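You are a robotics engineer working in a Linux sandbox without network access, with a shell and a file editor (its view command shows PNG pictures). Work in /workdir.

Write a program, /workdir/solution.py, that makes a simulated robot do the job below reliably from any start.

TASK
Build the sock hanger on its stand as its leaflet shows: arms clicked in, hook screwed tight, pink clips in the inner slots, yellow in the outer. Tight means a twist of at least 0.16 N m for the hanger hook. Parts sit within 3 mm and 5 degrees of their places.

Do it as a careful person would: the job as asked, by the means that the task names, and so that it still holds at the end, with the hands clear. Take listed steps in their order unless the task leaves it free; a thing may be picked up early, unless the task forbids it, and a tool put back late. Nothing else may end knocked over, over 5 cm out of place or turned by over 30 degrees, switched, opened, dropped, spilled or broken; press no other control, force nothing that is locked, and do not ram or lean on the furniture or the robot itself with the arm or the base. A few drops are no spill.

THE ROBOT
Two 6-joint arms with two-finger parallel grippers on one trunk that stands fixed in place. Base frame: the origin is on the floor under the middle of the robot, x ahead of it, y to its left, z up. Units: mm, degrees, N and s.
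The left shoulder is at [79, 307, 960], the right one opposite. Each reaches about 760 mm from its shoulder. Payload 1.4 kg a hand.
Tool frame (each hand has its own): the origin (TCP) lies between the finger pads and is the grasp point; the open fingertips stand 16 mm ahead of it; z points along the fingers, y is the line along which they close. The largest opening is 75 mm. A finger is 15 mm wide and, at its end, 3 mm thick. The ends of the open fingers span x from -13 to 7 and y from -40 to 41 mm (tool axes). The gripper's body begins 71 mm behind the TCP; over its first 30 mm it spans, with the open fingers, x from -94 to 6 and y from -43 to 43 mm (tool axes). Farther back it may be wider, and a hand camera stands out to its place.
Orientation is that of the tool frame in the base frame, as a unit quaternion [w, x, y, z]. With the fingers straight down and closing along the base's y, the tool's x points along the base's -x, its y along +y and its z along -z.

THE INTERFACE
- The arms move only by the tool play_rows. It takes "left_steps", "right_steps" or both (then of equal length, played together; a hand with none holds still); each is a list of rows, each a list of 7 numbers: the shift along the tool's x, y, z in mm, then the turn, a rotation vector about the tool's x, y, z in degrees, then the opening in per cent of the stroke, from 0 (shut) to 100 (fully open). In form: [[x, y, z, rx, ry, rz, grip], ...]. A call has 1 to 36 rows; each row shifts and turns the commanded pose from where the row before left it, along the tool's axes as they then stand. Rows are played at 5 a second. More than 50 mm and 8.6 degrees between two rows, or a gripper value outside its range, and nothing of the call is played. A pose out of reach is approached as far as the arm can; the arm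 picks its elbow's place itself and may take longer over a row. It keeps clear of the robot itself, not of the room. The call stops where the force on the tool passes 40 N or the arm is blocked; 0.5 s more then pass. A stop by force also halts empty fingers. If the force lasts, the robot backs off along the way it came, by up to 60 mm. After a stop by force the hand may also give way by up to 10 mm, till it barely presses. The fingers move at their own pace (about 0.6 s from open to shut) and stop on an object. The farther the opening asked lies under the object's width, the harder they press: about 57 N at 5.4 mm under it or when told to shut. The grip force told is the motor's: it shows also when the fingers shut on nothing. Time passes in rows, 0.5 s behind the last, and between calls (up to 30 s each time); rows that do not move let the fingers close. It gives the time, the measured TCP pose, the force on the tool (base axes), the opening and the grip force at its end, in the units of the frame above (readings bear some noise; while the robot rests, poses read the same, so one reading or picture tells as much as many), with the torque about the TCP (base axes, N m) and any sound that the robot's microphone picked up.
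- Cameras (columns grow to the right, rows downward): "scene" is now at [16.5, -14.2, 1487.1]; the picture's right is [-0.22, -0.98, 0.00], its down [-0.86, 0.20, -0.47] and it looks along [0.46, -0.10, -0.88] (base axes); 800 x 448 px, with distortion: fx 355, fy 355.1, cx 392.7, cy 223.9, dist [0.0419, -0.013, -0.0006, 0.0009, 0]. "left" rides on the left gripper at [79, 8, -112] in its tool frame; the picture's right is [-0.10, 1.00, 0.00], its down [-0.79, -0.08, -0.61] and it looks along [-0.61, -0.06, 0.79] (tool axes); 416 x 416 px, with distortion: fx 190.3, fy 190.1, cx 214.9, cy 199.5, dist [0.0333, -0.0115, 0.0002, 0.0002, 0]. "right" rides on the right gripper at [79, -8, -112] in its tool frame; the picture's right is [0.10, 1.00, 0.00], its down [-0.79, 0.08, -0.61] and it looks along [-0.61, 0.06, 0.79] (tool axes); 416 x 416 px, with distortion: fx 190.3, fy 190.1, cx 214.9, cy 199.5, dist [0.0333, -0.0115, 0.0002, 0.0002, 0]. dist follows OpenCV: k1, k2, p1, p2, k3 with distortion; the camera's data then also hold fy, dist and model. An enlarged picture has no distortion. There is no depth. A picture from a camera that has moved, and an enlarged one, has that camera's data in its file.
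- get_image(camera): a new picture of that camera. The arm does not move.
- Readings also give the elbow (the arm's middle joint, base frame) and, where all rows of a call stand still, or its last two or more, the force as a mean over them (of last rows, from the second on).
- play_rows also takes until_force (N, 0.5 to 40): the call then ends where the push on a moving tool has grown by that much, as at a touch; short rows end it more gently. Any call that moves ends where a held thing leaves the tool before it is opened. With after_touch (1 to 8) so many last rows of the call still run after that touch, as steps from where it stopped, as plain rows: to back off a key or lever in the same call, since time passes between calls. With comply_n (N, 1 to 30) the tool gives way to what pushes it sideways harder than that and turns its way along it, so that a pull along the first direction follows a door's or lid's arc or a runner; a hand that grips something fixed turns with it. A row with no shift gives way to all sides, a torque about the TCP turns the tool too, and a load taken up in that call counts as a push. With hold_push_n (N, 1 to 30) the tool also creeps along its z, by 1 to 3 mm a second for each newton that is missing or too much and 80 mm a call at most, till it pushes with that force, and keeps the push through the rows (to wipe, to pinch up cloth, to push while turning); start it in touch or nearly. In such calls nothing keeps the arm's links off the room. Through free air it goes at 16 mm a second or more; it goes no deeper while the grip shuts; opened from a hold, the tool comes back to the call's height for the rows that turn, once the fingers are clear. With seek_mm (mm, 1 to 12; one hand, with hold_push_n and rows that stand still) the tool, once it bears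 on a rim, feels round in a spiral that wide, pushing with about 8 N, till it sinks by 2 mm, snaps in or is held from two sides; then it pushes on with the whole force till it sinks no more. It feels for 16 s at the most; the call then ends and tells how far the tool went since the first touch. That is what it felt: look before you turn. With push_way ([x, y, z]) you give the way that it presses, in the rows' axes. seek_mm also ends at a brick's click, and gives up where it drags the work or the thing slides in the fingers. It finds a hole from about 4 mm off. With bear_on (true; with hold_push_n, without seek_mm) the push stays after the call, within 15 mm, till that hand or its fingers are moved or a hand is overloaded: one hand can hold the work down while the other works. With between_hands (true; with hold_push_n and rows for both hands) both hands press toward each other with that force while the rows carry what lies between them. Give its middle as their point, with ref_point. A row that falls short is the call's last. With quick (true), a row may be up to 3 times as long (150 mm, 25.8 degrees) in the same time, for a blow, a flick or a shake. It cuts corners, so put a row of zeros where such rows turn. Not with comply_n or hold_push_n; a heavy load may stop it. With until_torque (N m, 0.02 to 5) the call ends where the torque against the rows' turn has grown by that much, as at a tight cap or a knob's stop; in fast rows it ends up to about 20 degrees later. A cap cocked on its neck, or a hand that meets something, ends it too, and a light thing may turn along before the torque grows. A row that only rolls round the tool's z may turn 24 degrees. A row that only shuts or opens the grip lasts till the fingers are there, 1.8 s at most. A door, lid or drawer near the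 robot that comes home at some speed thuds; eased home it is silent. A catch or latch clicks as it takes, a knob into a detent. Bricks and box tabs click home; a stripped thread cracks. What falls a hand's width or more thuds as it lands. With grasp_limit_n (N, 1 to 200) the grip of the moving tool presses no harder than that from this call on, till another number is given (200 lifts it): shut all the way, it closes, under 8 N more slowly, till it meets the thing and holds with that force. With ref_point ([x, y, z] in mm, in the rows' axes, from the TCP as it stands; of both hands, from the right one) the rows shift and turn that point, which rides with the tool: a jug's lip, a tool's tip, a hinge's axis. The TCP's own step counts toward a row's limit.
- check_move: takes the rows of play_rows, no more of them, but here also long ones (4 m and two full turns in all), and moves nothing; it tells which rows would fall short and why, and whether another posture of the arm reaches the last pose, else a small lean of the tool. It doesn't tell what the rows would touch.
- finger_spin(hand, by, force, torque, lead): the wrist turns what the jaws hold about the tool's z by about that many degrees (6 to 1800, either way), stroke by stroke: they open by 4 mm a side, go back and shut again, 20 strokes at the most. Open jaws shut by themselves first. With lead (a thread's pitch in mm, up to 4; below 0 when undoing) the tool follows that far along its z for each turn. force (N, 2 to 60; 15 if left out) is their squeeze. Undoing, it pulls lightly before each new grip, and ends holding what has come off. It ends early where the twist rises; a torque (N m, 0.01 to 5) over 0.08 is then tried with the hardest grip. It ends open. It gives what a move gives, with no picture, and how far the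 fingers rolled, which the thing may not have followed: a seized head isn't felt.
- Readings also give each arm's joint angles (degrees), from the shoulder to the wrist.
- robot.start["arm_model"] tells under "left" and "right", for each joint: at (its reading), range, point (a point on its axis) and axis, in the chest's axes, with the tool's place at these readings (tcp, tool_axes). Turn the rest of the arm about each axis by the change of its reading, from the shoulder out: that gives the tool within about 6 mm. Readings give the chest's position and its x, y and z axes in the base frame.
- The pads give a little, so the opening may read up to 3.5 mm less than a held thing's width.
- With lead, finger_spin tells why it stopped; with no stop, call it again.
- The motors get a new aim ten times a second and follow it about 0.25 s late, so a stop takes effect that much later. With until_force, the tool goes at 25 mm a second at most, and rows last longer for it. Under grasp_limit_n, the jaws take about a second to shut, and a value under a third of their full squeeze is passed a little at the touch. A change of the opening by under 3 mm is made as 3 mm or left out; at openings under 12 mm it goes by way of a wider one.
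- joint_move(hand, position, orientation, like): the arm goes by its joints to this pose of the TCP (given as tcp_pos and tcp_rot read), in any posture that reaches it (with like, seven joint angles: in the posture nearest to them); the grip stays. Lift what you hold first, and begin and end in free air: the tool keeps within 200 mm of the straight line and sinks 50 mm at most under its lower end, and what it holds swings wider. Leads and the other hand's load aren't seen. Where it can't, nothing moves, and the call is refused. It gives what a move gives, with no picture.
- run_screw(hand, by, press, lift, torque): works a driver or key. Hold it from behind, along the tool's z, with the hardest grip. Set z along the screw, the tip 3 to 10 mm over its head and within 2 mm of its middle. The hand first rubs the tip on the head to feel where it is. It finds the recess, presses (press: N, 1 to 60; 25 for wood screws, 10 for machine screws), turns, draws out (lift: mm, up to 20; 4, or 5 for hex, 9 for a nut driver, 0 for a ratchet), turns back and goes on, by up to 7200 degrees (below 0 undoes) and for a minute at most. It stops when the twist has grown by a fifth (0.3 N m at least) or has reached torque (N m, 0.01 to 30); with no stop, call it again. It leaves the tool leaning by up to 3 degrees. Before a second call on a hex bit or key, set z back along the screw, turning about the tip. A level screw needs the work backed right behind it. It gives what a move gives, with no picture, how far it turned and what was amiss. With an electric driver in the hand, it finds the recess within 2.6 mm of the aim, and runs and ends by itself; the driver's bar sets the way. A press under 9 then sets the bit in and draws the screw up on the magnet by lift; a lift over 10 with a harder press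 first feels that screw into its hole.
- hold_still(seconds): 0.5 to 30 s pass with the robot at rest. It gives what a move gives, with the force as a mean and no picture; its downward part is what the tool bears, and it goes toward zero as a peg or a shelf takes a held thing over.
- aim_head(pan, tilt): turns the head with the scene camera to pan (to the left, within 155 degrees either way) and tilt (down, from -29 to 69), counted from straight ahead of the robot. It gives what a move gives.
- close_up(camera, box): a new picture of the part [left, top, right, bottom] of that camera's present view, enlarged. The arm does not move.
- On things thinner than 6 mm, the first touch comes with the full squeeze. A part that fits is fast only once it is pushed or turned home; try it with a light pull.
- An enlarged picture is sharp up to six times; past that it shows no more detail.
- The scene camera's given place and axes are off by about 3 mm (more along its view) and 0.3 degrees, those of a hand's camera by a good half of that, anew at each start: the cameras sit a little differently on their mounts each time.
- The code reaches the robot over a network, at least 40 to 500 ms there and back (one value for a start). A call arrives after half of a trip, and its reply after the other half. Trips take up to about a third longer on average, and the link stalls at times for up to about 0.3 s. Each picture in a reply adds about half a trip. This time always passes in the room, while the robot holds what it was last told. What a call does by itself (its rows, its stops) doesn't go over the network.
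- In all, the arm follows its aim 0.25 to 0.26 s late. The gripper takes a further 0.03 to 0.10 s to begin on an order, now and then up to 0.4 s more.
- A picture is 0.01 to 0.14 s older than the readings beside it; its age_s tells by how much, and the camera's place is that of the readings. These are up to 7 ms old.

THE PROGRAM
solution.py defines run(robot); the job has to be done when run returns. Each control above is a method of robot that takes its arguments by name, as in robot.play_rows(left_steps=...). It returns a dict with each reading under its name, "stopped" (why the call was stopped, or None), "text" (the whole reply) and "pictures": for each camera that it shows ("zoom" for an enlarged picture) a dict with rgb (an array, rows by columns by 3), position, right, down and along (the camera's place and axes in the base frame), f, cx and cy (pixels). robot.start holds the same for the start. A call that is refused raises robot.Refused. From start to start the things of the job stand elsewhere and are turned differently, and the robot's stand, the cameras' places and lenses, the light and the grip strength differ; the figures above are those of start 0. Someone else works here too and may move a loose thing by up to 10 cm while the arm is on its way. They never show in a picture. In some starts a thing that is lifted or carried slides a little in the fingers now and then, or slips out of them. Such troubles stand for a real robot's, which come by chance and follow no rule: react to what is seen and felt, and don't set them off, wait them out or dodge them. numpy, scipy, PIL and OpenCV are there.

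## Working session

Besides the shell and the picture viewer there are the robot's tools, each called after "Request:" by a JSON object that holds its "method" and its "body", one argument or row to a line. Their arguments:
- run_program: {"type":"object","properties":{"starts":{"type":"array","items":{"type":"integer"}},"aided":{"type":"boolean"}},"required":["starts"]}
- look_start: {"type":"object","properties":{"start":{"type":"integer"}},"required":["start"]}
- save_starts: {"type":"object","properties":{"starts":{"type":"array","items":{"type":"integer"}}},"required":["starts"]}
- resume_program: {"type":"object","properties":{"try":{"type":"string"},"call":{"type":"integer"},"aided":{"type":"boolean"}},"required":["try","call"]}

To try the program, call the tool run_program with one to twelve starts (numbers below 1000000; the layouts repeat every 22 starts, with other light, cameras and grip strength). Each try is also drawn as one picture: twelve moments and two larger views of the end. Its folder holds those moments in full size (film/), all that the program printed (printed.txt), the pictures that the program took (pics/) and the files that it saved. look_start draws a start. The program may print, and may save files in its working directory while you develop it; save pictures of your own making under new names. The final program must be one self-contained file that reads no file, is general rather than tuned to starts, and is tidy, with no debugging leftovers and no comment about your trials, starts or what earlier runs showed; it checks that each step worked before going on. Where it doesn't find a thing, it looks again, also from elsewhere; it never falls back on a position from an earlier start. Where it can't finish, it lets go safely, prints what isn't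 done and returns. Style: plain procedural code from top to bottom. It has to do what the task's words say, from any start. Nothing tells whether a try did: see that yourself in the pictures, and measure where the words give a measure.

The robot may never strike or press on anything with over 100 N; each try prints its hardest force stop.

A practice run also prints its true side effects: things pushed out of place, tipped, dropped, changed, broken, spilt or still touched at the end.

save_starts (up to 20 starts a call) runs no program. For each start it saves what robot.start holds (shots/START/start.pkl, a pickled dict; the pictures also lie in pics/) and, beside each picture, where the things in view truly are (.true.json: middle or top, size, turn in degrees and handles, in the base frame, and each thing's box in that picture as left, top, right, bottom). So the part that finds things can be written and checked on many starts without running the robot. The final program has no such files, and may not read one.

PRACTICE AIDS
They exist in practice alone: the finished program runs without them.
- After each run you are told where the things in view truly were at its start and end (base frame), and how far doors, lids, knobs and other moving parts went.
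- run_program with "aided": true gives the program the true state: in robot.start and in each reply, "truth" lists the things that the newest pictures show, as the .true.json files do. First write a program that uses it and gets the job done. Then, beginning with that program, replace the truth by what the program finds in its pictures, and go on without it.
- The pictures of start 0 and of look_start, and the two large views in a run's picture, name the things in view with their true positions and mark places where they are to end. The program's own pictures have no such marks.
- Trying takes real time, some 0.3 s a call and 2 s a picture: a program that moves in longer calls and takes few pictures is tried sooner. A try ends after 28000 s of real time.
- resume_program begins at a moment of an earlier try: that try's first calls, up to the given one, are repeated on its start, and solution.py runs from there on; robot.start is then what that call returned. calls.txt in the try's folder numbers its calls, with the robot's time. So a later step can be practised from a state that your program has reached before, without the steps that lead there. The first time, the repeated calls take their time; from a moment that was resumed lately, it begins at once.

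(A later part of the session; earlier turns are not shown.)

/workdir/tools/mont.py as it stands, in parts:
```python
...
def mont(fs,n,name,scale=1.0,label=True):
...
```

```bash
cd /workdir/tools; cat fit.py ba.py mont.py
```

```text
from scipy.spatial import ConvexHull

def solid(points):
    eq=ConvexHull(np.asarray(points,float)).equations
    return np.unique(eq.round(5),axis=0)
def column(outline,z0,z1):
    return [(x,y,z) for x,y in outline for z in(z0,z1)]
def ring(r,n=48):
    a=np.arange(n)*2*np.pi/n
    return np.c_[r*np.cos(a),r*np.sin(a)]
def rect(x0,x1,y0,y1):
    return [(x0,y0),(x1,y0),(x1,y1),(x0,y1)]
def edge(a,b,n1,n2,smooth=False,gap=1.2):
    """rows: point, direction, the two faces' normals, smooth"""
    a,b=np.array(a,float),np.array(b,float);L=np.linalg.norm(b-a);n=max(1,round(L/gap))
    return [[*(a+(b-a)*(i+.5)/n),*((b-a)/L),*n1,*n2,smooth] for i in range(n)]
def prism(outline,z0,z1,top=True,foot=True,sides=True):
    o=np.array(outline,float);E=[]
    d=np.roll(o,-1,0)-o;N=np.c_[d[:,1],-d[:,0],0*d[:,0]];N/=np.linalg.norm(N,axis=1)[:,None]
    for i in range(len(o)):
        a,b=o[i],o[(i+1)%len(o)]
        if top:E+=edge((*a,z1),(*b,z1),(0,0,1),N[i])
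        if foot:E+=edge((*a,z0),(*b,z0),(0,0,-1),N[i])
        if sides:E+=edge((*a,z0),(*a,z1),N[i-1],N[i],N[i-1]@N[i]>0.9)
    return E
def moved(m,T):
    E=m[0].copy();E[:,:3]=app(T,E[:,:3])
    for k in(3,6,9):E[:,k:k+3]=E[:,k:k+3]@T[:3,:3].T
    return E,[s@inv(T) for s in m[1]]
def joined(*ms):
    return np.vstack([m[0] for m in ms]),[s for m in ms for s in m[1]]
def hidden(P,eye,solids,grow=-0.15):
    h=np.zeros(len(P),bool);D=eye-P
    for s in solids:
        a=P@s[:,:3].T+s[:,3]-grow;b=D@s[:,:3].T
        with np.errstate(divide='ignore',invalid='ignore'):t=-a/b
        lo=np.where(b<0,t,0).max(1).clip(0);hi=np.where(b>0,t,1).min(1).clip(None,1)
        h|=(lo<hi)&~((b==0)&(a>0)).any(1)
    return h
def seen(p,m,X,cover=(),border=4):
    """X: the model's pose in the camera; cover: solids in the camera's frame"""
    E=m[0];eye=inv(X)[:3,3];V=eye-E[:,:3];V/=np.linalg.norm(V,axis=1)[:,None]
    a,b=(V*E[:,6:9]).sum(1),(V*E[:,9:12]).sum(1)
    k=np.where(E[:,12]>0,a*b<0,(np.maximum(a,b)>0.12)&(np.minimum(abs(a),abs(b))>0.06))
    Q=app(X,E[:,:3]);k&=Q[:,2]>20
    k=np.flatnonzero(k);u=project(p,Q[k],np.eye(4));h,w=p['rgb'].shape[:2]
    k=k[(u[:,0]>border)&(u[:,0]<w-border)&(u[:,1]>border)&(u[:,1]<h-border)]
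    k=k[~hidden(E[k,:3],eye,m[1])]
    k=k[~hidden(Q[k],np.zeros(3),cover,0.7)]
    return k,(a*b<0)[k]
def draw(p,m,X,cover=(),scale=2,im=None,col=(255,0,0)):
    if im is None:im=cv2.resize(p['rgb'],None,fx=scale,fy=scale,interpolation=cv2.INTER_CUBIC)
    k,_=seen(p,m,X,cover)
    for u in project(p,app(X,m[0][k,:3]),np.eye(4)):
        cv2.circle(im,tuple(int(v) for v in((u+.5)*scale-.5)*16),12,col,-1,cv2.LINE_AA,4)
    return im
def measure(p,m,X,span,cover=()):
    if 'lin' not in p:p['lin']=cv2.GaussianBlur(p['rgb'].astype(np.float32),(0,0),0.8)
    k,sil=seen(p,m,X,cover);E=m[0][k];I=np.eye(4)
    if len(k)==0:return k,np.zeros((0,2)),np.zeros((0,2)),np.zeros(0)
    u=project(p,app(X,E[:,:3]),I);t=project(p,app(X,E[:,:3]+E[:,3:6]*.3),I)-u
    t/=np.linalg.norm(t,axis=1)[:,None]+1e-9;n=np.c_[-t[:,1],t[:,0]]
    s=np.arange(-span-1,span+1.01,.5);prof=0
    for j in(-1.5,0,1.5):
        xy=((u+j*t)[:,None]+s[None,:,None]*n[:,None]).astype(np.float32)
        prof=prof+cv2.remap(p['lin'],xy[...,0],xy[...,1],cv2.INTER_LINEAR,borderMode=cv2.BORDER_REPLICATE)/3
    g=np.linalg.norm(prof[:,2:]-prof[:,:-2],axis=2);s=s[1:-1]
    peak=(g[:,1:-1]>=g[:,:-2])&(g[:,1:-1]>g[:,2:])
    sc=peak*np.minimum(g[:,1:-1],25)*np.exp(-.5*(s[1:-1]/span)**2*2)
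    j=sc.argmax(1)+1;i=np.arange(len(k));a,b,c=g[i,j-1],g[i,j],g[i,j+1]
    off=s[j]+.25*(a-c)/np.minimum(a-2*b+c,-1e-6)
    w=np.clip((b-3)/12,0,1)*(sc.max(1)>0)
    return k,u+np.clip(off,-span-1,span+1)[:,None]*n,n,w
def bump(X,d):
    return X@pose(d[:3],rot(d[3:6]))
def refine(p,m,X,spans=(12,8,5,3,2),cover=(),sig=(20,20,20,10,10,10)):
    X0=X;d=np.zeros(6)
    for span in spans:
        k,u,n,w=measure(p,m,bump(X0,d),span,cover);P=m[0][k,:3]
        f=lambda d:np.r_[w*((project(p,app(bump(X0,d),P),np.eye(4))-u)*n).sum(1),d/np.array(sig)]
        o=least_squares(f,d,loss='cauchy',f_scale=max(.4,span/5),max_nfev=15);d=o.x
    r=o.fun[:-6]
    return bump(X0,d),np.mean((abs(r)<1*w)&(w>.2)),len(k)
exec(open('/workdir/tools/base.py').read());exec(open('/workdir/tools/fit.py').read())
from PIL import Image
from mont import mont
import glob
_ns=[];_mode=[None,0]
def edge(a,b,n1,n2,smooth=False,gap=1.2):
    a,b=np.array(a,float),np.array(b,float);L=np.linalg.norm(b-a);n=max(1,round(L/gap))
    if _mode[0]=='rec':_ns.append(n)
    if _mode[0]=='play':n=_ns[_mode[1]];_mode[1]+=1
    return [[*(a+(b-a)*(i+.5)/n),*((b-a)/L),*n1,*n2,smooth] for i in range(n)]
def cyl(r,z0,z1,n=64,**k):
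    return np.array(prism(ring(r,n),z0,z1,**k)),[solid(column(ring(r,24),z0,z1))]
def bundle(fn,par,free,ps,Xs,spans=(6,4,3,2,2),covers=None,sig=None):
    Xs=list(Xs);par=dict(par);covers=covers or [()]*len(ps)
    for span in spans:
        _ns.clear();_mode[0]='rec';m=fn(**par);J=[]
        for k in free:
            _mode[:]=['play',0];J.append((fn(**{**par,k:par[k]+.01})[0][:,:3]-m[0][:,:3])/.01)
        _mode[0]=None;J=np.array(J)
        ms=[measure(p,m,X,span,c) for p,X,c in zip(ps,Xs,covers)];nf=len(free)
        def f(d):
            P=m[0][:,:3]+np.tensordot(d[:nf],J,1);o=[d[:nf]/3]
            for i,(p,X,(k,u,n,w)) in enumerate(zip(ps,Xs,ms)):
                e=d[nf+6*i:nf+6*i+6]
                o+=[w*((project(p,app(bump(X,e),P[k]),np.eye(4))-u)*n).sum(1),e/(sig[i] if sig else 10)]
            return np.concatenate(o)
        o=least_squares(f,np.zeros(nf+6*len(ps)),loss='cauchy',f_scale=max(.4,span/5),max_nfev=12)
        for k,v in zip(free,o.x):par[k]+=v
        Xs=[bump(X,o.x[nf+6*i:nf+6*i+6]) for i,X in enumerate(Xs)]
    print({k:round(float(v),2) for k,v in par.items()},'median res',np.median(abs(o.fun)).round(3))
    return par,Xs
def aimed(p,W,P,uv):
    """model at world pose W, shifted so that its point P shows at uv"""
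    X=inv(cam_pose(p))@W;c=app(X,P);d=cam_pose(p)[:3,:3].T@ray(p,*uv)
    X[:3,3]+=unit(d)*np.linalg.norm(c)-c
    return X
def pnp(p,P,uv,X):
    o=least_squares(lambda d:np.r_[(project(p,app(bump(X,d),P),np.eye(4))-np.array(uv)).ravel(),d/10],np.zeros(6))
    return bump(X,o.x)
def hubm(R=38,H=18,r0=15,r1=33.5,w=6.3,rb=12,hb=10,rs=4,hs=22):
    m=[cyl(R,-H,0,96),cyl(rb,0,hb,48,foot=False),cyl(rs,hb,hs,24,foot=False,sides=False)]
    pk=np.array(prism(rect(r0,r1,-w,w),-1,0,foot=False,sides=False));pk[:,9:12]=(0,0,1)
    return joined(*m,*[moved((pk,[]),pose(R=rot((0,0,60*k)))) for k in range(6)])
def standm(Rb=42,zb=-80.5,zt=-89.5,Rf=33,hf=8,rsc=29,rp=12,rh=3.2):
    return joined(cyl(Rb,zt,zb,top=False),cyl(Rf,-18-hf,-18,top=False),cyl(rp,zb,-18-hf,top=False,foot=False),*[moved(cyl(rh,zb,zb+2,n=16,foot=False,sides=False),pose((0,s*rsc,0))) for s in(1,-1)])
import inspect
def defaults(fn):return {k:v.default for k,v in inspect.signature(fn).parameters.items()}
def armm(x0=15,x1=136,xa=76,xb=125,bl=11,w=6,yb=9,yh=-12,sw=2.55,ye=2.55,yf=-7,mw=5.5,h=8.8,pl=18,pd=10.5,pc=1.5):
    def slot(x):return [(x-bl,yh),(x-mw,yh),(x-sw,yf),(x-sw,ye),(x+sw,ye),(x+sw,yf),(x+mw,yh),(x+bl,yh)]
    o=[(x0,-w),(xa-bl,-w)]+slot(xa)+[(xa+bl,-w),(xb-bl,-w)]+slot(xb)+[(xb+bl,yb),(xb-bl,yb),(xb-bl,w),(xa+bl,w),(xa+bl,yb),(xa-bl,yb),(xa-bl,w),(x0,w)]
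    E=prism(o,0,h)+prism(rect(x0,x0+pl,-w,w),-pd+pc,0,top=False,foot=False)+prism(rect(x0+pc,x0+pl-pc,-w+pc,w-pc),-pd,0,top=False,sides=False)
    So=[solid(column(rect(x0,xa-sw,-w,w),0,h)),solid(column(rect(xa+sw,xb-sw,-w,w),0,h)),solid(column(rect(x0,x0+pl,-w,w),-pd+pc,0)+column(rect(x0+pc,x0+pl-pc,-w+pc,w-pc),-pd,0))]
    for x in(xa,xb):
        So.append(solid(column(rect(x-bl,x+bl,ye,yb),0,h)))
        for s in(1,-1):So.append(solid(column([(x+s*bl,yh),(x+s*mw,yh),(x+s*sw,yf),(x+s*sw,yb),(x+s*bl,yb)],0,h)))
    return np.array(E),So
def bundle2(fn,par,free,ps,Xs,grp,spans):
    Xs=list(Xs);par=dict(par)
    for span in spans:
        _ns.clear();_mode[0]='rec';m=fn(**par);J=[]
        for k in free:
            _mode[:]=['play',0];J.append((fn(**{**par,k:par[k]+.01})[0][:,:3]-m[0][:,:3])/.01)
        _mode[0]=None;J=np.array(J)
        ms=[measure(p,m,Xs[g],span*max(1,p['f']/900)) for p,g in zip(ps,grp)];nf=len(free)
        def f(d):
            P=m[0][:,:3]+np.tensordot(d[:nf],J,1);o=[d[:nf]/3,d[nf:]/10]
            for p,g,(k,u,n,w) in zip(ps,grp,ms):
                o+=[w*((project(p,app(bump(Xs[g],d[nf+6*g:nf+6*g+6]),P[k]),np.eye(4))-u)*n).sum(1)]
            return np.concatenate(o)
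        o=least_squares(f,np.zeros(nf+6*len(Xs)),loss='cauchy',f_scale=max(.4,span/5),max_nfev=12)
        for k,v in zip(free,o.x):par[k]+=v
        Xs=[bump(X,o.x[nf+6*i:nf+6*i+6]) for i,X in enumerate(Xs)]
    print({k:round(float(v),2) for k,v in par.items()},np.median(abs(o.fun)).round(3))
    return par,Xs
import sys
from PIL import Image, ImageDraw
def mont(fs,n,name,scale=1.0,label=True):
    ims=[Image.open(f).convert('RGB') if isinstance(f,str) else f for f in fs]
    ims=[im.resize((int(im.width*scale),int(im.height*scale)),Image.LANCZOS) for im in ims]
    w=max(i.width for i in ims);h=max(i.height for i in ims)
    m=Image.new('RGB',(w*n,h*((len(ims)+n-1)//n)))
    for i,im in enumerate(ims):
        m.paste(im,((i%n)*w,(i//n)*h))
        if label and isinstance(fs[i],str):
            ImageDraw.Draw(m).text(((i%n)*w+3,(i//n)*h+3),'/'.join(fs[i].split('/')[-3:]),fill=(255,0,0))
    m.save(name)
if __name__=='__main__':
    mont(sys.argv[4:],int(sys.argv[2]),sys.argv[1],float(sys.argv[3]))
```

View /workdir/start0/pics/000_scene.png

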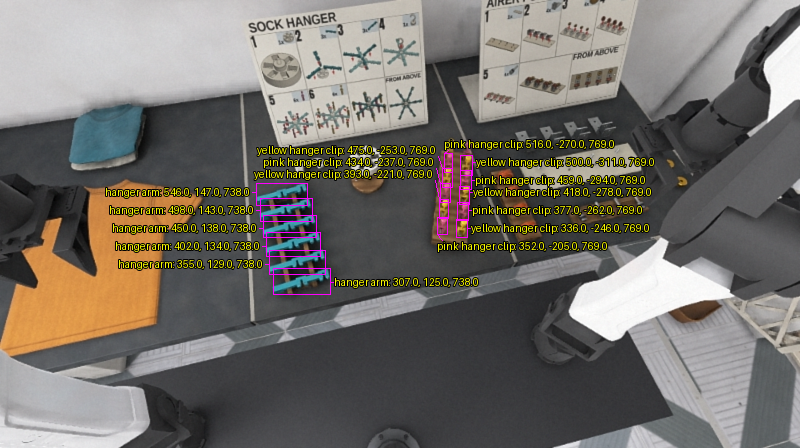

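```bash
cd /workdir; cat tools/e2.py tools/e3.py tools/t4.py tools/t5.py; ls shots/0 shots/0/pics; python3 -c "
import pickle
s=pickle.load(open('shots/0/start.pkl','rb'));print(s.keys());print(s['text'][:3000])"; cat shots/0/pics/*scene.true.json | head -c 3000
```

```text
def lookat(cam,P,w):
    p=pic(cam);c=project(p,P)[0]
    c=np.clip(c,w/2,(416 if cam!='scene' else 800)-w/2)
    return zoom(cam,c,w)
def run(robot):
    init(robot)
    h='left'
    T=pose((355-2,129+25,748),toolR(-85,0))
    go(h,up(T,150),up(T,50),grip=45,wait=2);show(h)
    pic(h);zoom(h,(215,150),140)
    go(h,T,step=15,wait=2);show(h);zoom(h,(215,190),140)
    go(h,T,grip=0,wait=4);show(h);zoom(h,(215,190),140)
    go(h,up(T,100),step=25,wait=2);show(h);zoom(h,(215,190),140)
    T=pose((380,20,900),toolR(-60,0))
    go(h,T,wait=2);show(h);zoom(h,(215,190),140)
    h='right'
    for yaw,tilt,off in((30,50,(-20,-40,-15)),(30,75,(-20,-40,-25)),(70,60,(0,-60,-15))):
        U=pose(T[:3,3]+off,toolR(yaw,tilt))@pose((0,0,-30))
        print(ik(h,U))
        go(h,up(U,0,-50,-80),U,wait=2);show(h)
        lookat(h,T[:3,3]+[10,-20,-10],160);lookat(h,T[:3,3]+[-10,20,-10],70)
    go(h,up(U,50,-50,-150))
    for R in (rot((0,0,-30))@toolR(-60,0),rot((0,-40,0))@toolR(-80,0)):
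        U=pose((330,20,1050),R);print(ik('left',U))
    U=pose((380,0,950),rot((0,-50,0))@toolR(-80,0));print(ik('left',U))
    go('left',U,wait=2);show('left');lookat('scene',U[:3,3],100)
    go('left',pose((330,300,950),toolR(-40,0)))
    h='right'
    T=pose((352,-205,812),toolR(-22,0))
    go(h,up(T,100),up(T,40),grip=45,wait=2);show(h);zoom(h,(215,150),140)
    go(h,T,step=15,wait=2);show(h);zoom(h,(215,190),140)
    go(h,T,grip=0,wait=4);show(h);zoom(h,(215,190),140)
    go(h,up(T,100),step=25,wait=2);show(h);zoom(h,(215,170),140)
    T=pose((380,-20,920),toolR(20,0))
    go(h,T,wait=2);show(h)
    h='left'
    for yaw in (20,70,110):
        go('right',pose(T[:3,3],toolR(yaw,0)),wait=2)
        U=pose(T[:3,3]+(0,0,-10),toolR(-45,55))@pose((0,0,-70))
        go(h,U,wait=2);show(h)
        lookat(h,T[:3,3]+[0,0,-35],120)
def run(robot):
    init(robot)
    h='right'
    hub=np.array([556,-74,806.])
    T=pose(hub+[0,0,3],toolR(25,20))@pose((3,0,-15))
    print(ik(h,T))
    go(h,up(T,60,-80,-30),up(T,30),grip=55,wait=2);show(h);zoom(h,(208,180),140)
    go(h,T,step=8,wait=2);show(h);zoom(h,(208,180),140)
    go(h,T,grip=0,wait=4);show(h);zoom(h,(208,180),140)
    A=pose(hub)
    for a in (5,10,15,20,10,0):
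        go(h,A@pose(R=rot((0,0,a)))@inv(A)@T,turn=2,wait=2);show(h,a);zoom(h,(208,180),140)
    for dz in (3,6,9):
        go(h,up(T,dz),wait=2);show(h,dz)
    zoom(h,(208,180),140)
    go(h,T,wait=2)
    for dy in (4,8,12):
        go(h,up(T,0,0,dy),wait=2);show(h,dy)
    zoom(h,(208,180),140)
    go(h,T,wait=2)
    go(h,T,grip=60,wait=3)
    T=pose((352,-205,815),toolR(-22,0))
    go(h,up(S.cmd[h],70),up(T,100),up(T,40),grip=45,wait=2);show(h);zoom(h,(215,150),140)
    robot.close_up(camera='scene',box=[335,135,400,200])
    go(h,T,step=15,wait=2);show(h);zoom(h,(215,190),140)
    go(h,T,grip=0,wait=4);show(h);zoom(h,(215,190),140)
    go(h,up(T,100),step=25,wait=2);show(h);zoom(h,(215,170),140)
    T=pose((420,-40,900),toolR(20,0))
    go(h,T,wait=2);show(h)
    h='left'
    for yaw in (20,65,110):
        go('right',pose(T[:3,3],toolR(yaw,0)),wait=2)
        U=pose(T[:3,3]+(0,0,-30),toolR(-45,55))@pose((0,0,-50))
        go(h,U,wait=2);show(h)
        lookat(h,T[:3,3]+[0,0,-45],120)
        lookat(h,T[:3,3]+[0,0,-25],60)
        lookat(h,T[:3,3]+[0,0,-65],60)
    go('right',pose((350,-300,950),toolR(0,0)))
    K=np.array([628,67,733.])
    for yaw,tilt,dz,b in ((-22,30,50,20),(-60,40,40,20),(10,40,40,20),(-22,50,40,30)):
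        U=pose(K+(0,0,dz),toolR(yaw,tilt))@pose((0,0,-b));print(ik(h,U))
        go(h,up(U,30),U,grip=100,wait=2);show(h);lookat(h,K,100)
from ba import *
D='../runs/010_start0/pics/'
m=armm()
views=[(D+'022_zoom.png',[((136,8.5,9),(192,367)),((136,-12.5,9),(128,353)),((116,8.5,9),(201,303)),((62,8.5,9),(230,140)),((82,8.5,9),(218,213)),((62,-12.5,9),(163,122))]),
(D+'032_zoom.png',[((136,8.5,9),(87,273)),((136,-12.5,9),(64,220)),((15,6,9),(406,188)),((15,-6,9),(405,156)),((62,8.5,9),(271,229)),((82,8.5,9),(216,244))]),
(D+'051_zoom.png',[((136,8.5,9),(158,317)),((15,6,9),(384,68)),((15,-6,9),(358,41)),((62,8.5,9),(270,195)),((82,8.5,9),(238,229)),((116,8.5,9),(186,288))])]
ps=[];Xs=[]
W=pose((355,129,739),rot((0,0,-85)))@pose((-75.5,2,0))
for f,c in views:
    p=loadpic(f);X=pnp(p,np.array([a for a,b in c],float),[b for a,b in c],inv(cam_pose(p))@W);ps.append(p);Xs.append(X)
for f,j in(('024',0),('026',0),('028',0),('034',1),('036',1),('038',1),('053',2),('055',2),('057',2)):
    ps.append(loadpic(D+f+'_zoom.png'));Xs.append(Xs[j])
par=defaults(armm)
grp=[0,1,2,0,0,0,1,1,1,2,2,2]
def bundle2(fn,par,free,ps,Xs,grp,spans):
    Xs=list(Xs);par=dict(par)
    for span in spans:
        _ns.clear();_mode[0]='rec';m=fn(**par);J=[]
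        for k in free:
            _mode[:]=['play',0];J.append((fn(**{**par,k:par[k]+.01})[0][:,:3]-m[0][:,:3])/.01)
        _mode[0]=None;J=np.array(J)
        ms=[measure(p,m,Xs[g],span*max(1,p['f']/900)) for p,g in zip(ps,grp)];nf=len(free)
        def f(d):
            P=m[0][:,:3]+np.tensordot(d[:nf],J,1);o=[d[:nf]/3,d[nf:]/10]
            for p,g,(k,u,n,w) in zip(ps,grp,ms):
                o+=[w*((project(p,app(bump(Xs[g],d[nf+6*g:nf+6*g+6]),P[k]),np.eye(4))-u)*n).sum(1)]
            return np.concatenate(o)
        o=least_squares(f,np.zeros(nf+6*len(Xs)),loss='cauchy',f_scale=max(.4,span/5),max_nfev=12)
        for k,v in zip(free,o.x):par[k]+=v
        Xs=[bump(X,o.x[nf+6*i:nf+6*i+6]) for i,X in enumerate(Xs)]
    print({k:round(float(v),2) for k,v in par.items()},np.median(abs(o.fun)).round(3))
    return par,Xs
import ba
_ns=ba._ns;_mode=ba._mode
if __name__=='__main__':
  Xs=Xs[:3]
  for f,c in(('../runs/007_start0/pics/022_zoom.png',[((15,-6,9),(307-1,190)),((15,-6,0),(308,163)),((33,-6,0),(270,161)),((136,-12.5,9),(72,181)),((136,-12.5,0),(72,167)),((62,-12.5,9),(210,190))]),):
    p=loadpic(f);Wh=pose((380,20,887),rot((0,0,-60)))@pose((-50,0,0))
    X=pnp(p,np.array([a for a,b in c],float),[b for a,b in c],inv(cam_pose(p))@Wh);ps+=[p,loadpic(f.replace('022','024'))];Xs.append(X);grp+=[3,3]
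  par,Xs=bundle2(armm,par,[k for k in par if k not in('x0','xb','x1')],ps,Xs,grp,(6,5,4,3,2,2))
  m=armm(**par)
  for i in range(3):W=cam_pose(ps[i])@Xs[i];print(W[:3,3],rvec(W))
  mont([Image.fromarray(draw(ps[i],m,Xs[grp[i]])) for i in(0,1,2,4,7,11,12,13)],4,'/tmp/a.png',.55)
from ba import *
# peg
f='../runs/007_start0/pics/022_zoom.png';p=loadpic(f);p2=loadpic(f.replace('022','024'))
Wh=pose((380,20,887),rot((0,0,-60)))@pose((-50,0,0))
c=[((15,-6,9),(305.5,190)),((15,-6,0),(307,172)),((33,-6,0),(269,170)),((136,-12,9),(71,182)),((136,-12,0),(71,166)),((65,-12,9),(211,191))]
X=pnp(p,np.array([a for a,b in c],float),[b for a,b in c],inv(cam_pose(p))@Wh)
par,Xs=bundle2(armm,defaults(armm),['pl','pd','pc','h'],[p,p2],[X],[0,0],(4,3,2,2))
ims=[Image.fromarray(draw(p2,armm(**par),Xs[0]))]
# fingers: triangulate from the three openings
D='../runs/010_start0/pics/'
Kc=pose((79,8,-112),np.linalg.svd(np.array([[-.10,1,0],[-.79,-.08,-.61],[-.61,-.06,.79]]).T)[0]@np.linalg.svd(np.array([[-.10,1,0],[-.79,-.08,-.61],[-.61,-.06,.79]]).T)[2])
import pickle
for s in range(4):
  d=pickle.load(open(f'../shots/{s}/start.pkl','rb'))
  for h in('left','right'):
    K=inv(read_pose(d,h))@cam_pose(d['pictures'][h]);print(s,h,K[:3,3],rvec(K),d['pictures'][h]['f'],d['pictures'][h]['cx'],d['pictures'][h]['cy'])
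def tri(obs,sg):
    def f(P):return np.concatenate([project(loadpic(D+n+'_zoom.png'),[P[0],sg*(P[1]+o/2),P[2]],Kc)[0]-np.array(u)/1.3 for n,o,u in obs])
    o=least_squares(f,[0,0,0]);print(o.x,abs(o.fun).max().round(1))
tri([('068',74.8,(103,129)),('071',38,(179,122)),('075',0,(265,115))],-1)
tri([('068',74.8,(444,99)),('071',38,(361,106)),('075',0,(273,114))],1)
tri([('069',74.8,(68,330)),('072',38,(126,324)),('076',0,(191,320))],-1)
tri([('069',74.8,(133,325)),('072',38,(195,321))],-1)
tri([('071',38,(113,372)),('075',0,(247,362)),('069',74.8,(147,305))],-1)
tri([('068',74.8,(117,165)),('071',38,(193,157))],-1)
tri([('068',74.8,(117,500)),('069',74.8,(202,362))],-1)
tri([('068',74.8,(513,172)),('071',38,(418,182)),('075',0,(305,182))],1)
mont(ims+[Image.open('../runs/007_start0/pics/022_zoom.png').resize((832,832))],2,'/tmp/a.png',1)
shots/0:
pics
start.pkl

shots/0/pics:
000_left.json
000_left.png
000_left.true.json
000_right.json
000_right.png
000_right.true.json
000_scene.json
000_scene.png
000_scene.true.json
dict_keys(['stopped', 'text', 'clock', 'left_tcp_pos', 'left_tcp_rot', 'left_wrist_force', 'left_ft_torque', 'left_opening', 'left_finger_force', 'left_joint angles', 'left_elbow', 'right_tcp_pos', 'right_tcp_rot', 'right_wrist_force', 'right_ft_torque', 'right_opening', 'right_finger_force', 'right_joint angles', 'right_elbow', 'chest position', 'chest axes', 'head pan, tilt', 'pictures', 'arm_model'])
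clock: 0.0
left_tcp_pos: [292.6, 409.2, 1008.8]
left_tcp_rot: [-0.003, -0.002, 1.0, 0.003]
left_wrist_force: [0.9, -0.2, 0.1]
left_ft_torque: [0.01, 0.0, 0.01]
left_opening: 75.2
left_finger_force: 0.0
left_joint angles: [-21.4, 5.9, 0.0, 91.8, 82.4, 90.4, -21.2]
left_elbow: [103.7, 316.9, 1222.9]
right_tcp_pos: [216.6, -507.0, 1009.7]
right_tcp_rot: [-0.002, 0.003, 1.0, -0.004]
right_wrist_force: [0.5, -0.9, 0.1]
right_ft_torque: [-0.01, 0.02, -0.02]
right_opening: 75.2
right_finger_force: 0.1
right_joint angles: [-45.6, 3.6, 0.0, 94.1, 82.0, 90.5, -45.3]
right_elbow: [86.0, -325.9, 1223.3]
chest position: [0.0, 0.1, 960.0]
chest axes: [[1.0, -0.0004, 0.0], [0.0004, 1.0, 0.0], [0.0, 0.0, 1.0]]
head pan, tilt: [-12.8, 62.1]
{"time_s": 0.0, "things": [{"name": "hanger arm", "centre": [307.0, 125.0, 738.0], "size": [121.0, 21.0, 21.0], "yaw": -85.0, "tilt": 0, "foot_top_z": [728.0, 748.0], "box": [273, 268, 330, 294]}, {"name": "pink hanger clip", "centre": [352.0, -205.0, 769.0], "size": [18.0, 13.0, 88.0], "yaw": -112.0, "tilt": 0, "foot_top_z": [725.0, 813.0], "box": [437, 217, 447, 234]}, {"name": "yellow hanger clip", "centre": [336.0, -246.0, 769.0], "size": [18.0, 13.0, 88.0], "yaw": -112.0, "tilt": 0, "foot_top_z": [725.0, 813.0], "box": [456, 219, 467, 237]}, {"name": "hanger arm", "centre": [355.0, 129.0, 738.0], "size": [121.0, 21.0, 21.0], "yaw": -85.0, "tilt": 0, "foot_top_z": [728.0, 748.0], "box": [269, 250, 325, 274]}, {"name": "pink hanger clip", "centre": [377.0, -262.0, 769.0], "size": [18.0, 13.0, 88.0], "yaw": -112.0, "tilt": 0, "foot_top_z": [725.0, 813.0], "box": [457, 202, 468, 220]}, {"name": "yellow hanger clip", "centre": [393.0, -221.0, 769.0], "size": [18.0, 13.0, 88.0], "yaw": -112.0, "tilt": 0, "foot_top_z": [725.0, 813.0], "box": [439, 199,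 448, 218]}, {"name": "hanger arm", "centre": [402.0, 134.0, 738.0], "size": [121.0, 21.0, 21.0], "yaw": -85.0, "tilt": 0, "foot_top_z": [728.0, 748.0], "box": [266, 232, 320, 256]}, {"name": "pink hanger clip", "centre": [434.0, -237.0, 769.0], "size": [18.0, 13.0, 88.0], "yaw": -112.0, "tilt": 0, "foot_top_z": [725.0, 813.0], "box": [440, 183, 450, 202]}, {"name": "yellow hanger clip", "centre": [418.0, -278.0, 769.0], "size": [18.0, 13.0, 88.0], "yaw": -112.0, "tilt": 0, "foot_top_z": [725.0, 813.0], "box": [459, 186, 469, 204]}, {"name": "hanger arm", "centre": [450.0, 138.0, 738.0], "size": [121.0, 21.0, 21.0], "yaw": -85.0, "tilt": 0, "foot_top_z": [728.0, 748.0], "box": [263, 215, 316, 237]}, {"name": "pink hanger clip", "centre": [459.0, -294.0, 769.0], "size": [18.0, 13.0, 88.0], "yaw": -112.0, "tilt": 0, "foot_top_z": [725.0, 813.0], "box": [460, 170, 471, 189]}, {"name": "yellow hanger clip", "centre": [475.0, -253.0, 769.0], "size": [18.0, 13.0, 88.0], "yaw": -112.0, "tilt": 0, "foot_top_z": [725.0, 813.0], "box": [442, 168, 452, 187]}, {"name": "hanger arm", "centre": [498.0, 143.0, 738.0], "size": [121.0, 21.0, 21.0], "yaw": -85.0, "tilt": 0, "foot_top_z": [728.0, 748.0], "box": [260, 198, 312, 221]}, {"name": "pink hanger clip", "centre": [516.0, -270.0, 769.0], "size": [18.0, 13.0, 88.0], "yaw": -112.0, "tilt": 0, "foot_top_z": [725.0, 813.0], "box": [444, 153, 452, 172]}, {"name": "yellow hanger clip", "centre": [500.0, -311.0, 769.0], "size": [18.0, 13.0, 88.0], "yaw": -112.0, "tilt": 0, "foot_top_z": [725.0, 813.0], "box": [460, 155, 472, 175]}, {"name": "hanger arm", "centre": [546.0, 147.0, 738.0], "size": [121.0, 21.0, 21.0], "yaw": -85.0, "tilt": 0, "foot_top_z": [728.0, 748.0], "box": [256, 183, 307, 205]}]}
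```

```bash
cd /workdir/runs/008_start0/pics; python3 ../../../tools/mont.py /tmp/a.png 4 0.9 051_zoom.png 053_zoom.png 055_zoom.png 059_zoom.png 061_zoom.png 063_zoom.png 040_zoom.png 045_zoom.png; python3 ../../../tools/mont.py /tmp/b.png 4 0.9 077_zoom.png 080_zoom.png 084_zoom.png 087_zoom.png; ls
```

```text
000_left.json
000_left.png
000_right.json
000_right.png
000_scene.json
000_scene.png
002_zoom.json
002_zoom.png
005_zoom.json
005_zoom.png
007_zoom.json
007_zoom.png
009_zoom.json
009_zoom.png
012_zoom.json
012_zoom.png
014_zoom.json
014_zoom.png
016_zoom.json
016_zoom.png
019_zoom.json
019_zoom.png
021_zoom.json
021_zoom.png
026_zoom.json
026_zoom.png
031_zoom.json
031_zoom.png
037_zoom.json
037_zoom.png
038_zoom.json
038_zoom.png
040_zoom.json
040_zoom.png
042_zoom.json
042_zoom.png
045_zoom.json
045_zoom.png
050_left.json
050_left.png
051_zoom.json
051_zoom.png
052_left.json
052_left.png
053_zoom.json
053_zoom.png
054_left.json
054_left.png
055_zoom.json
055_zoom.png
058_left.json
058_left.png
059_zoom.json
059_zoom.png
060_left.json
060_left.png
061_zoom.json
061_zoom.png
062_left.json
062_left.png
063_zoom.json
063_zoom.png
067_left.json
067_left.png
068_zoom.json
068_zoom.png
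069_left.json
069_left.png
070_zoom.json
070_zoom.png
071_left.json
071_left.png
072_zoom.json
072_zoom.png
076_left.json
076_left.png
077_zoom.json
077_zoom.png
079_left.json
079_left.png
080_zoom.json
080_zoom.png
083_left.json
083_left.png
084_zoom.json
084_zoom.png
086_left.json
086_left.png
087_zoom.json
087_zoom.png
```

View /tmp/a.png

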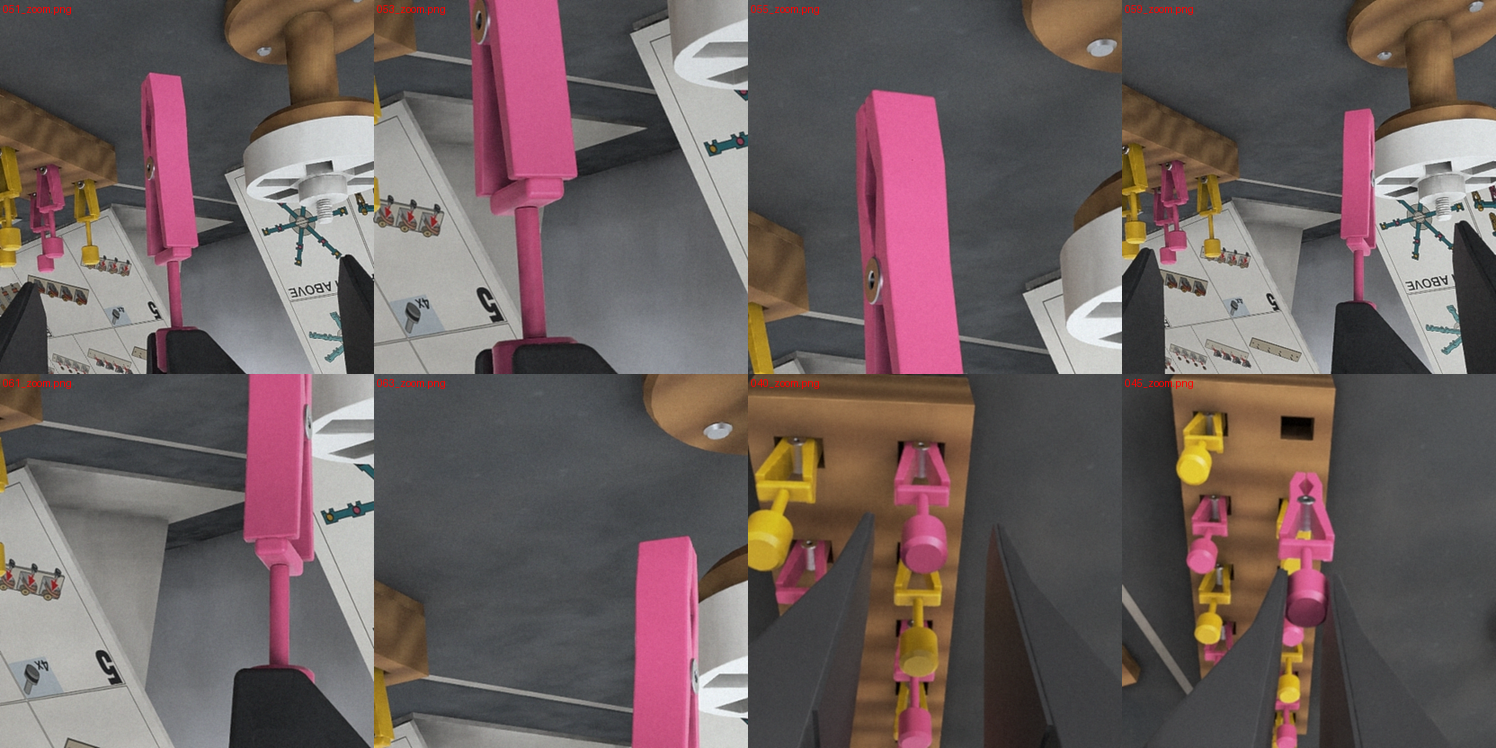

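View /tmp/b.png

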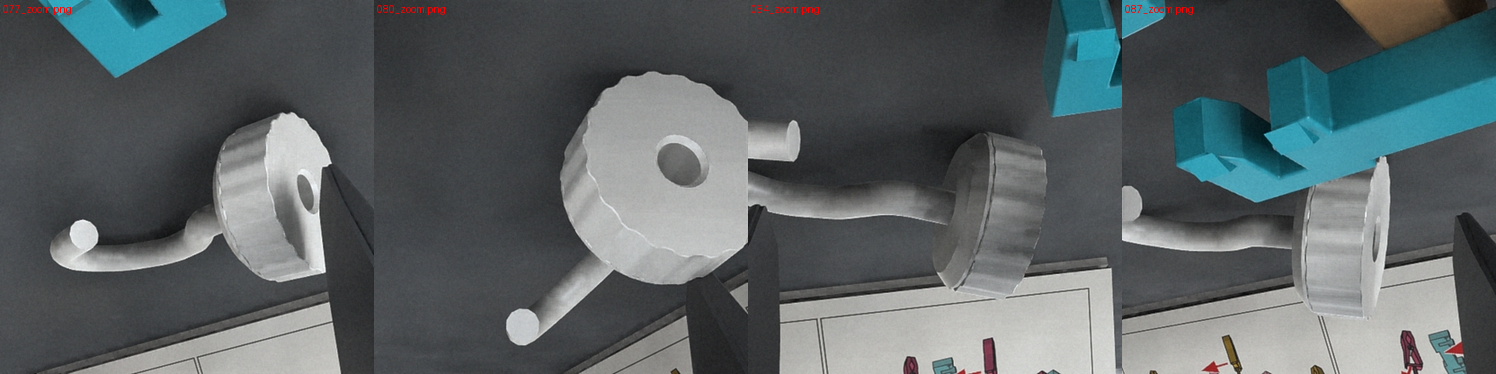

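```bash
cd /workdir; python3 -c "
import json,glob,pickle
H=pickle.load(open('tools/hubs.pkl','rb'));print(type(H));
for s in range(22):
  hk=None
  for f in glob.glob(f'shots/{s}/pics/*.true.json'):
    for t in json.load(open(f))['things']:
      if 'hook' in t['name']:hk=t
  print(s,[round(float(x)) for x in H[s]],hk and {k:v for k,v in hk.items() if k not in('name',)})
"; grep -h hook runs/*/printed.txt | head; ls runs/008_start0
```

```text
<class 'dict'>
0 [546, -70, 815] None
1 [532, 96, 815] None
2 [601, -68, 815] None
3 [548, -16, 815] None
4 [504, -13, 815] None
5 [594, -17, 815] None
6 [516, -82, 815] None
7 [538, 89, 815] None
8 [501, -123, 815] None
9 [548, -80, 815] None
10 [515, -120, 815] None
11 [591, -20, 815] None
12 [521, -122, 815] None
13 [493, 36, 815] None
14 [496, -73, 815] None
15 [552, -64, 815] None
16 [545, -63, 815] None
17 [506, -68, 815] None
18 [603, -71, 815] None
19 [557, -119, 815] None
20 [545, -21, 815] None
21 [600, -61, 815] None
calls.txt
film
film.png
pics
printed.txt
solution.py
```

```bash
cd /workdir; python3 - <<'E'
import sys;sys.path.insert(0,'tools')
from PIL import Image
from mont import mont
ims=[Image.open(f'shots/{s}/pics/000_scene.png').crop((200,60,600,330)).resize((600,405),Image.LANCZOS) for s in (2,5,9,11,12,17,18,20,21)]
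mont(ims,3,'/tmp/a.png',1)
E
```

```text
(no output)
```

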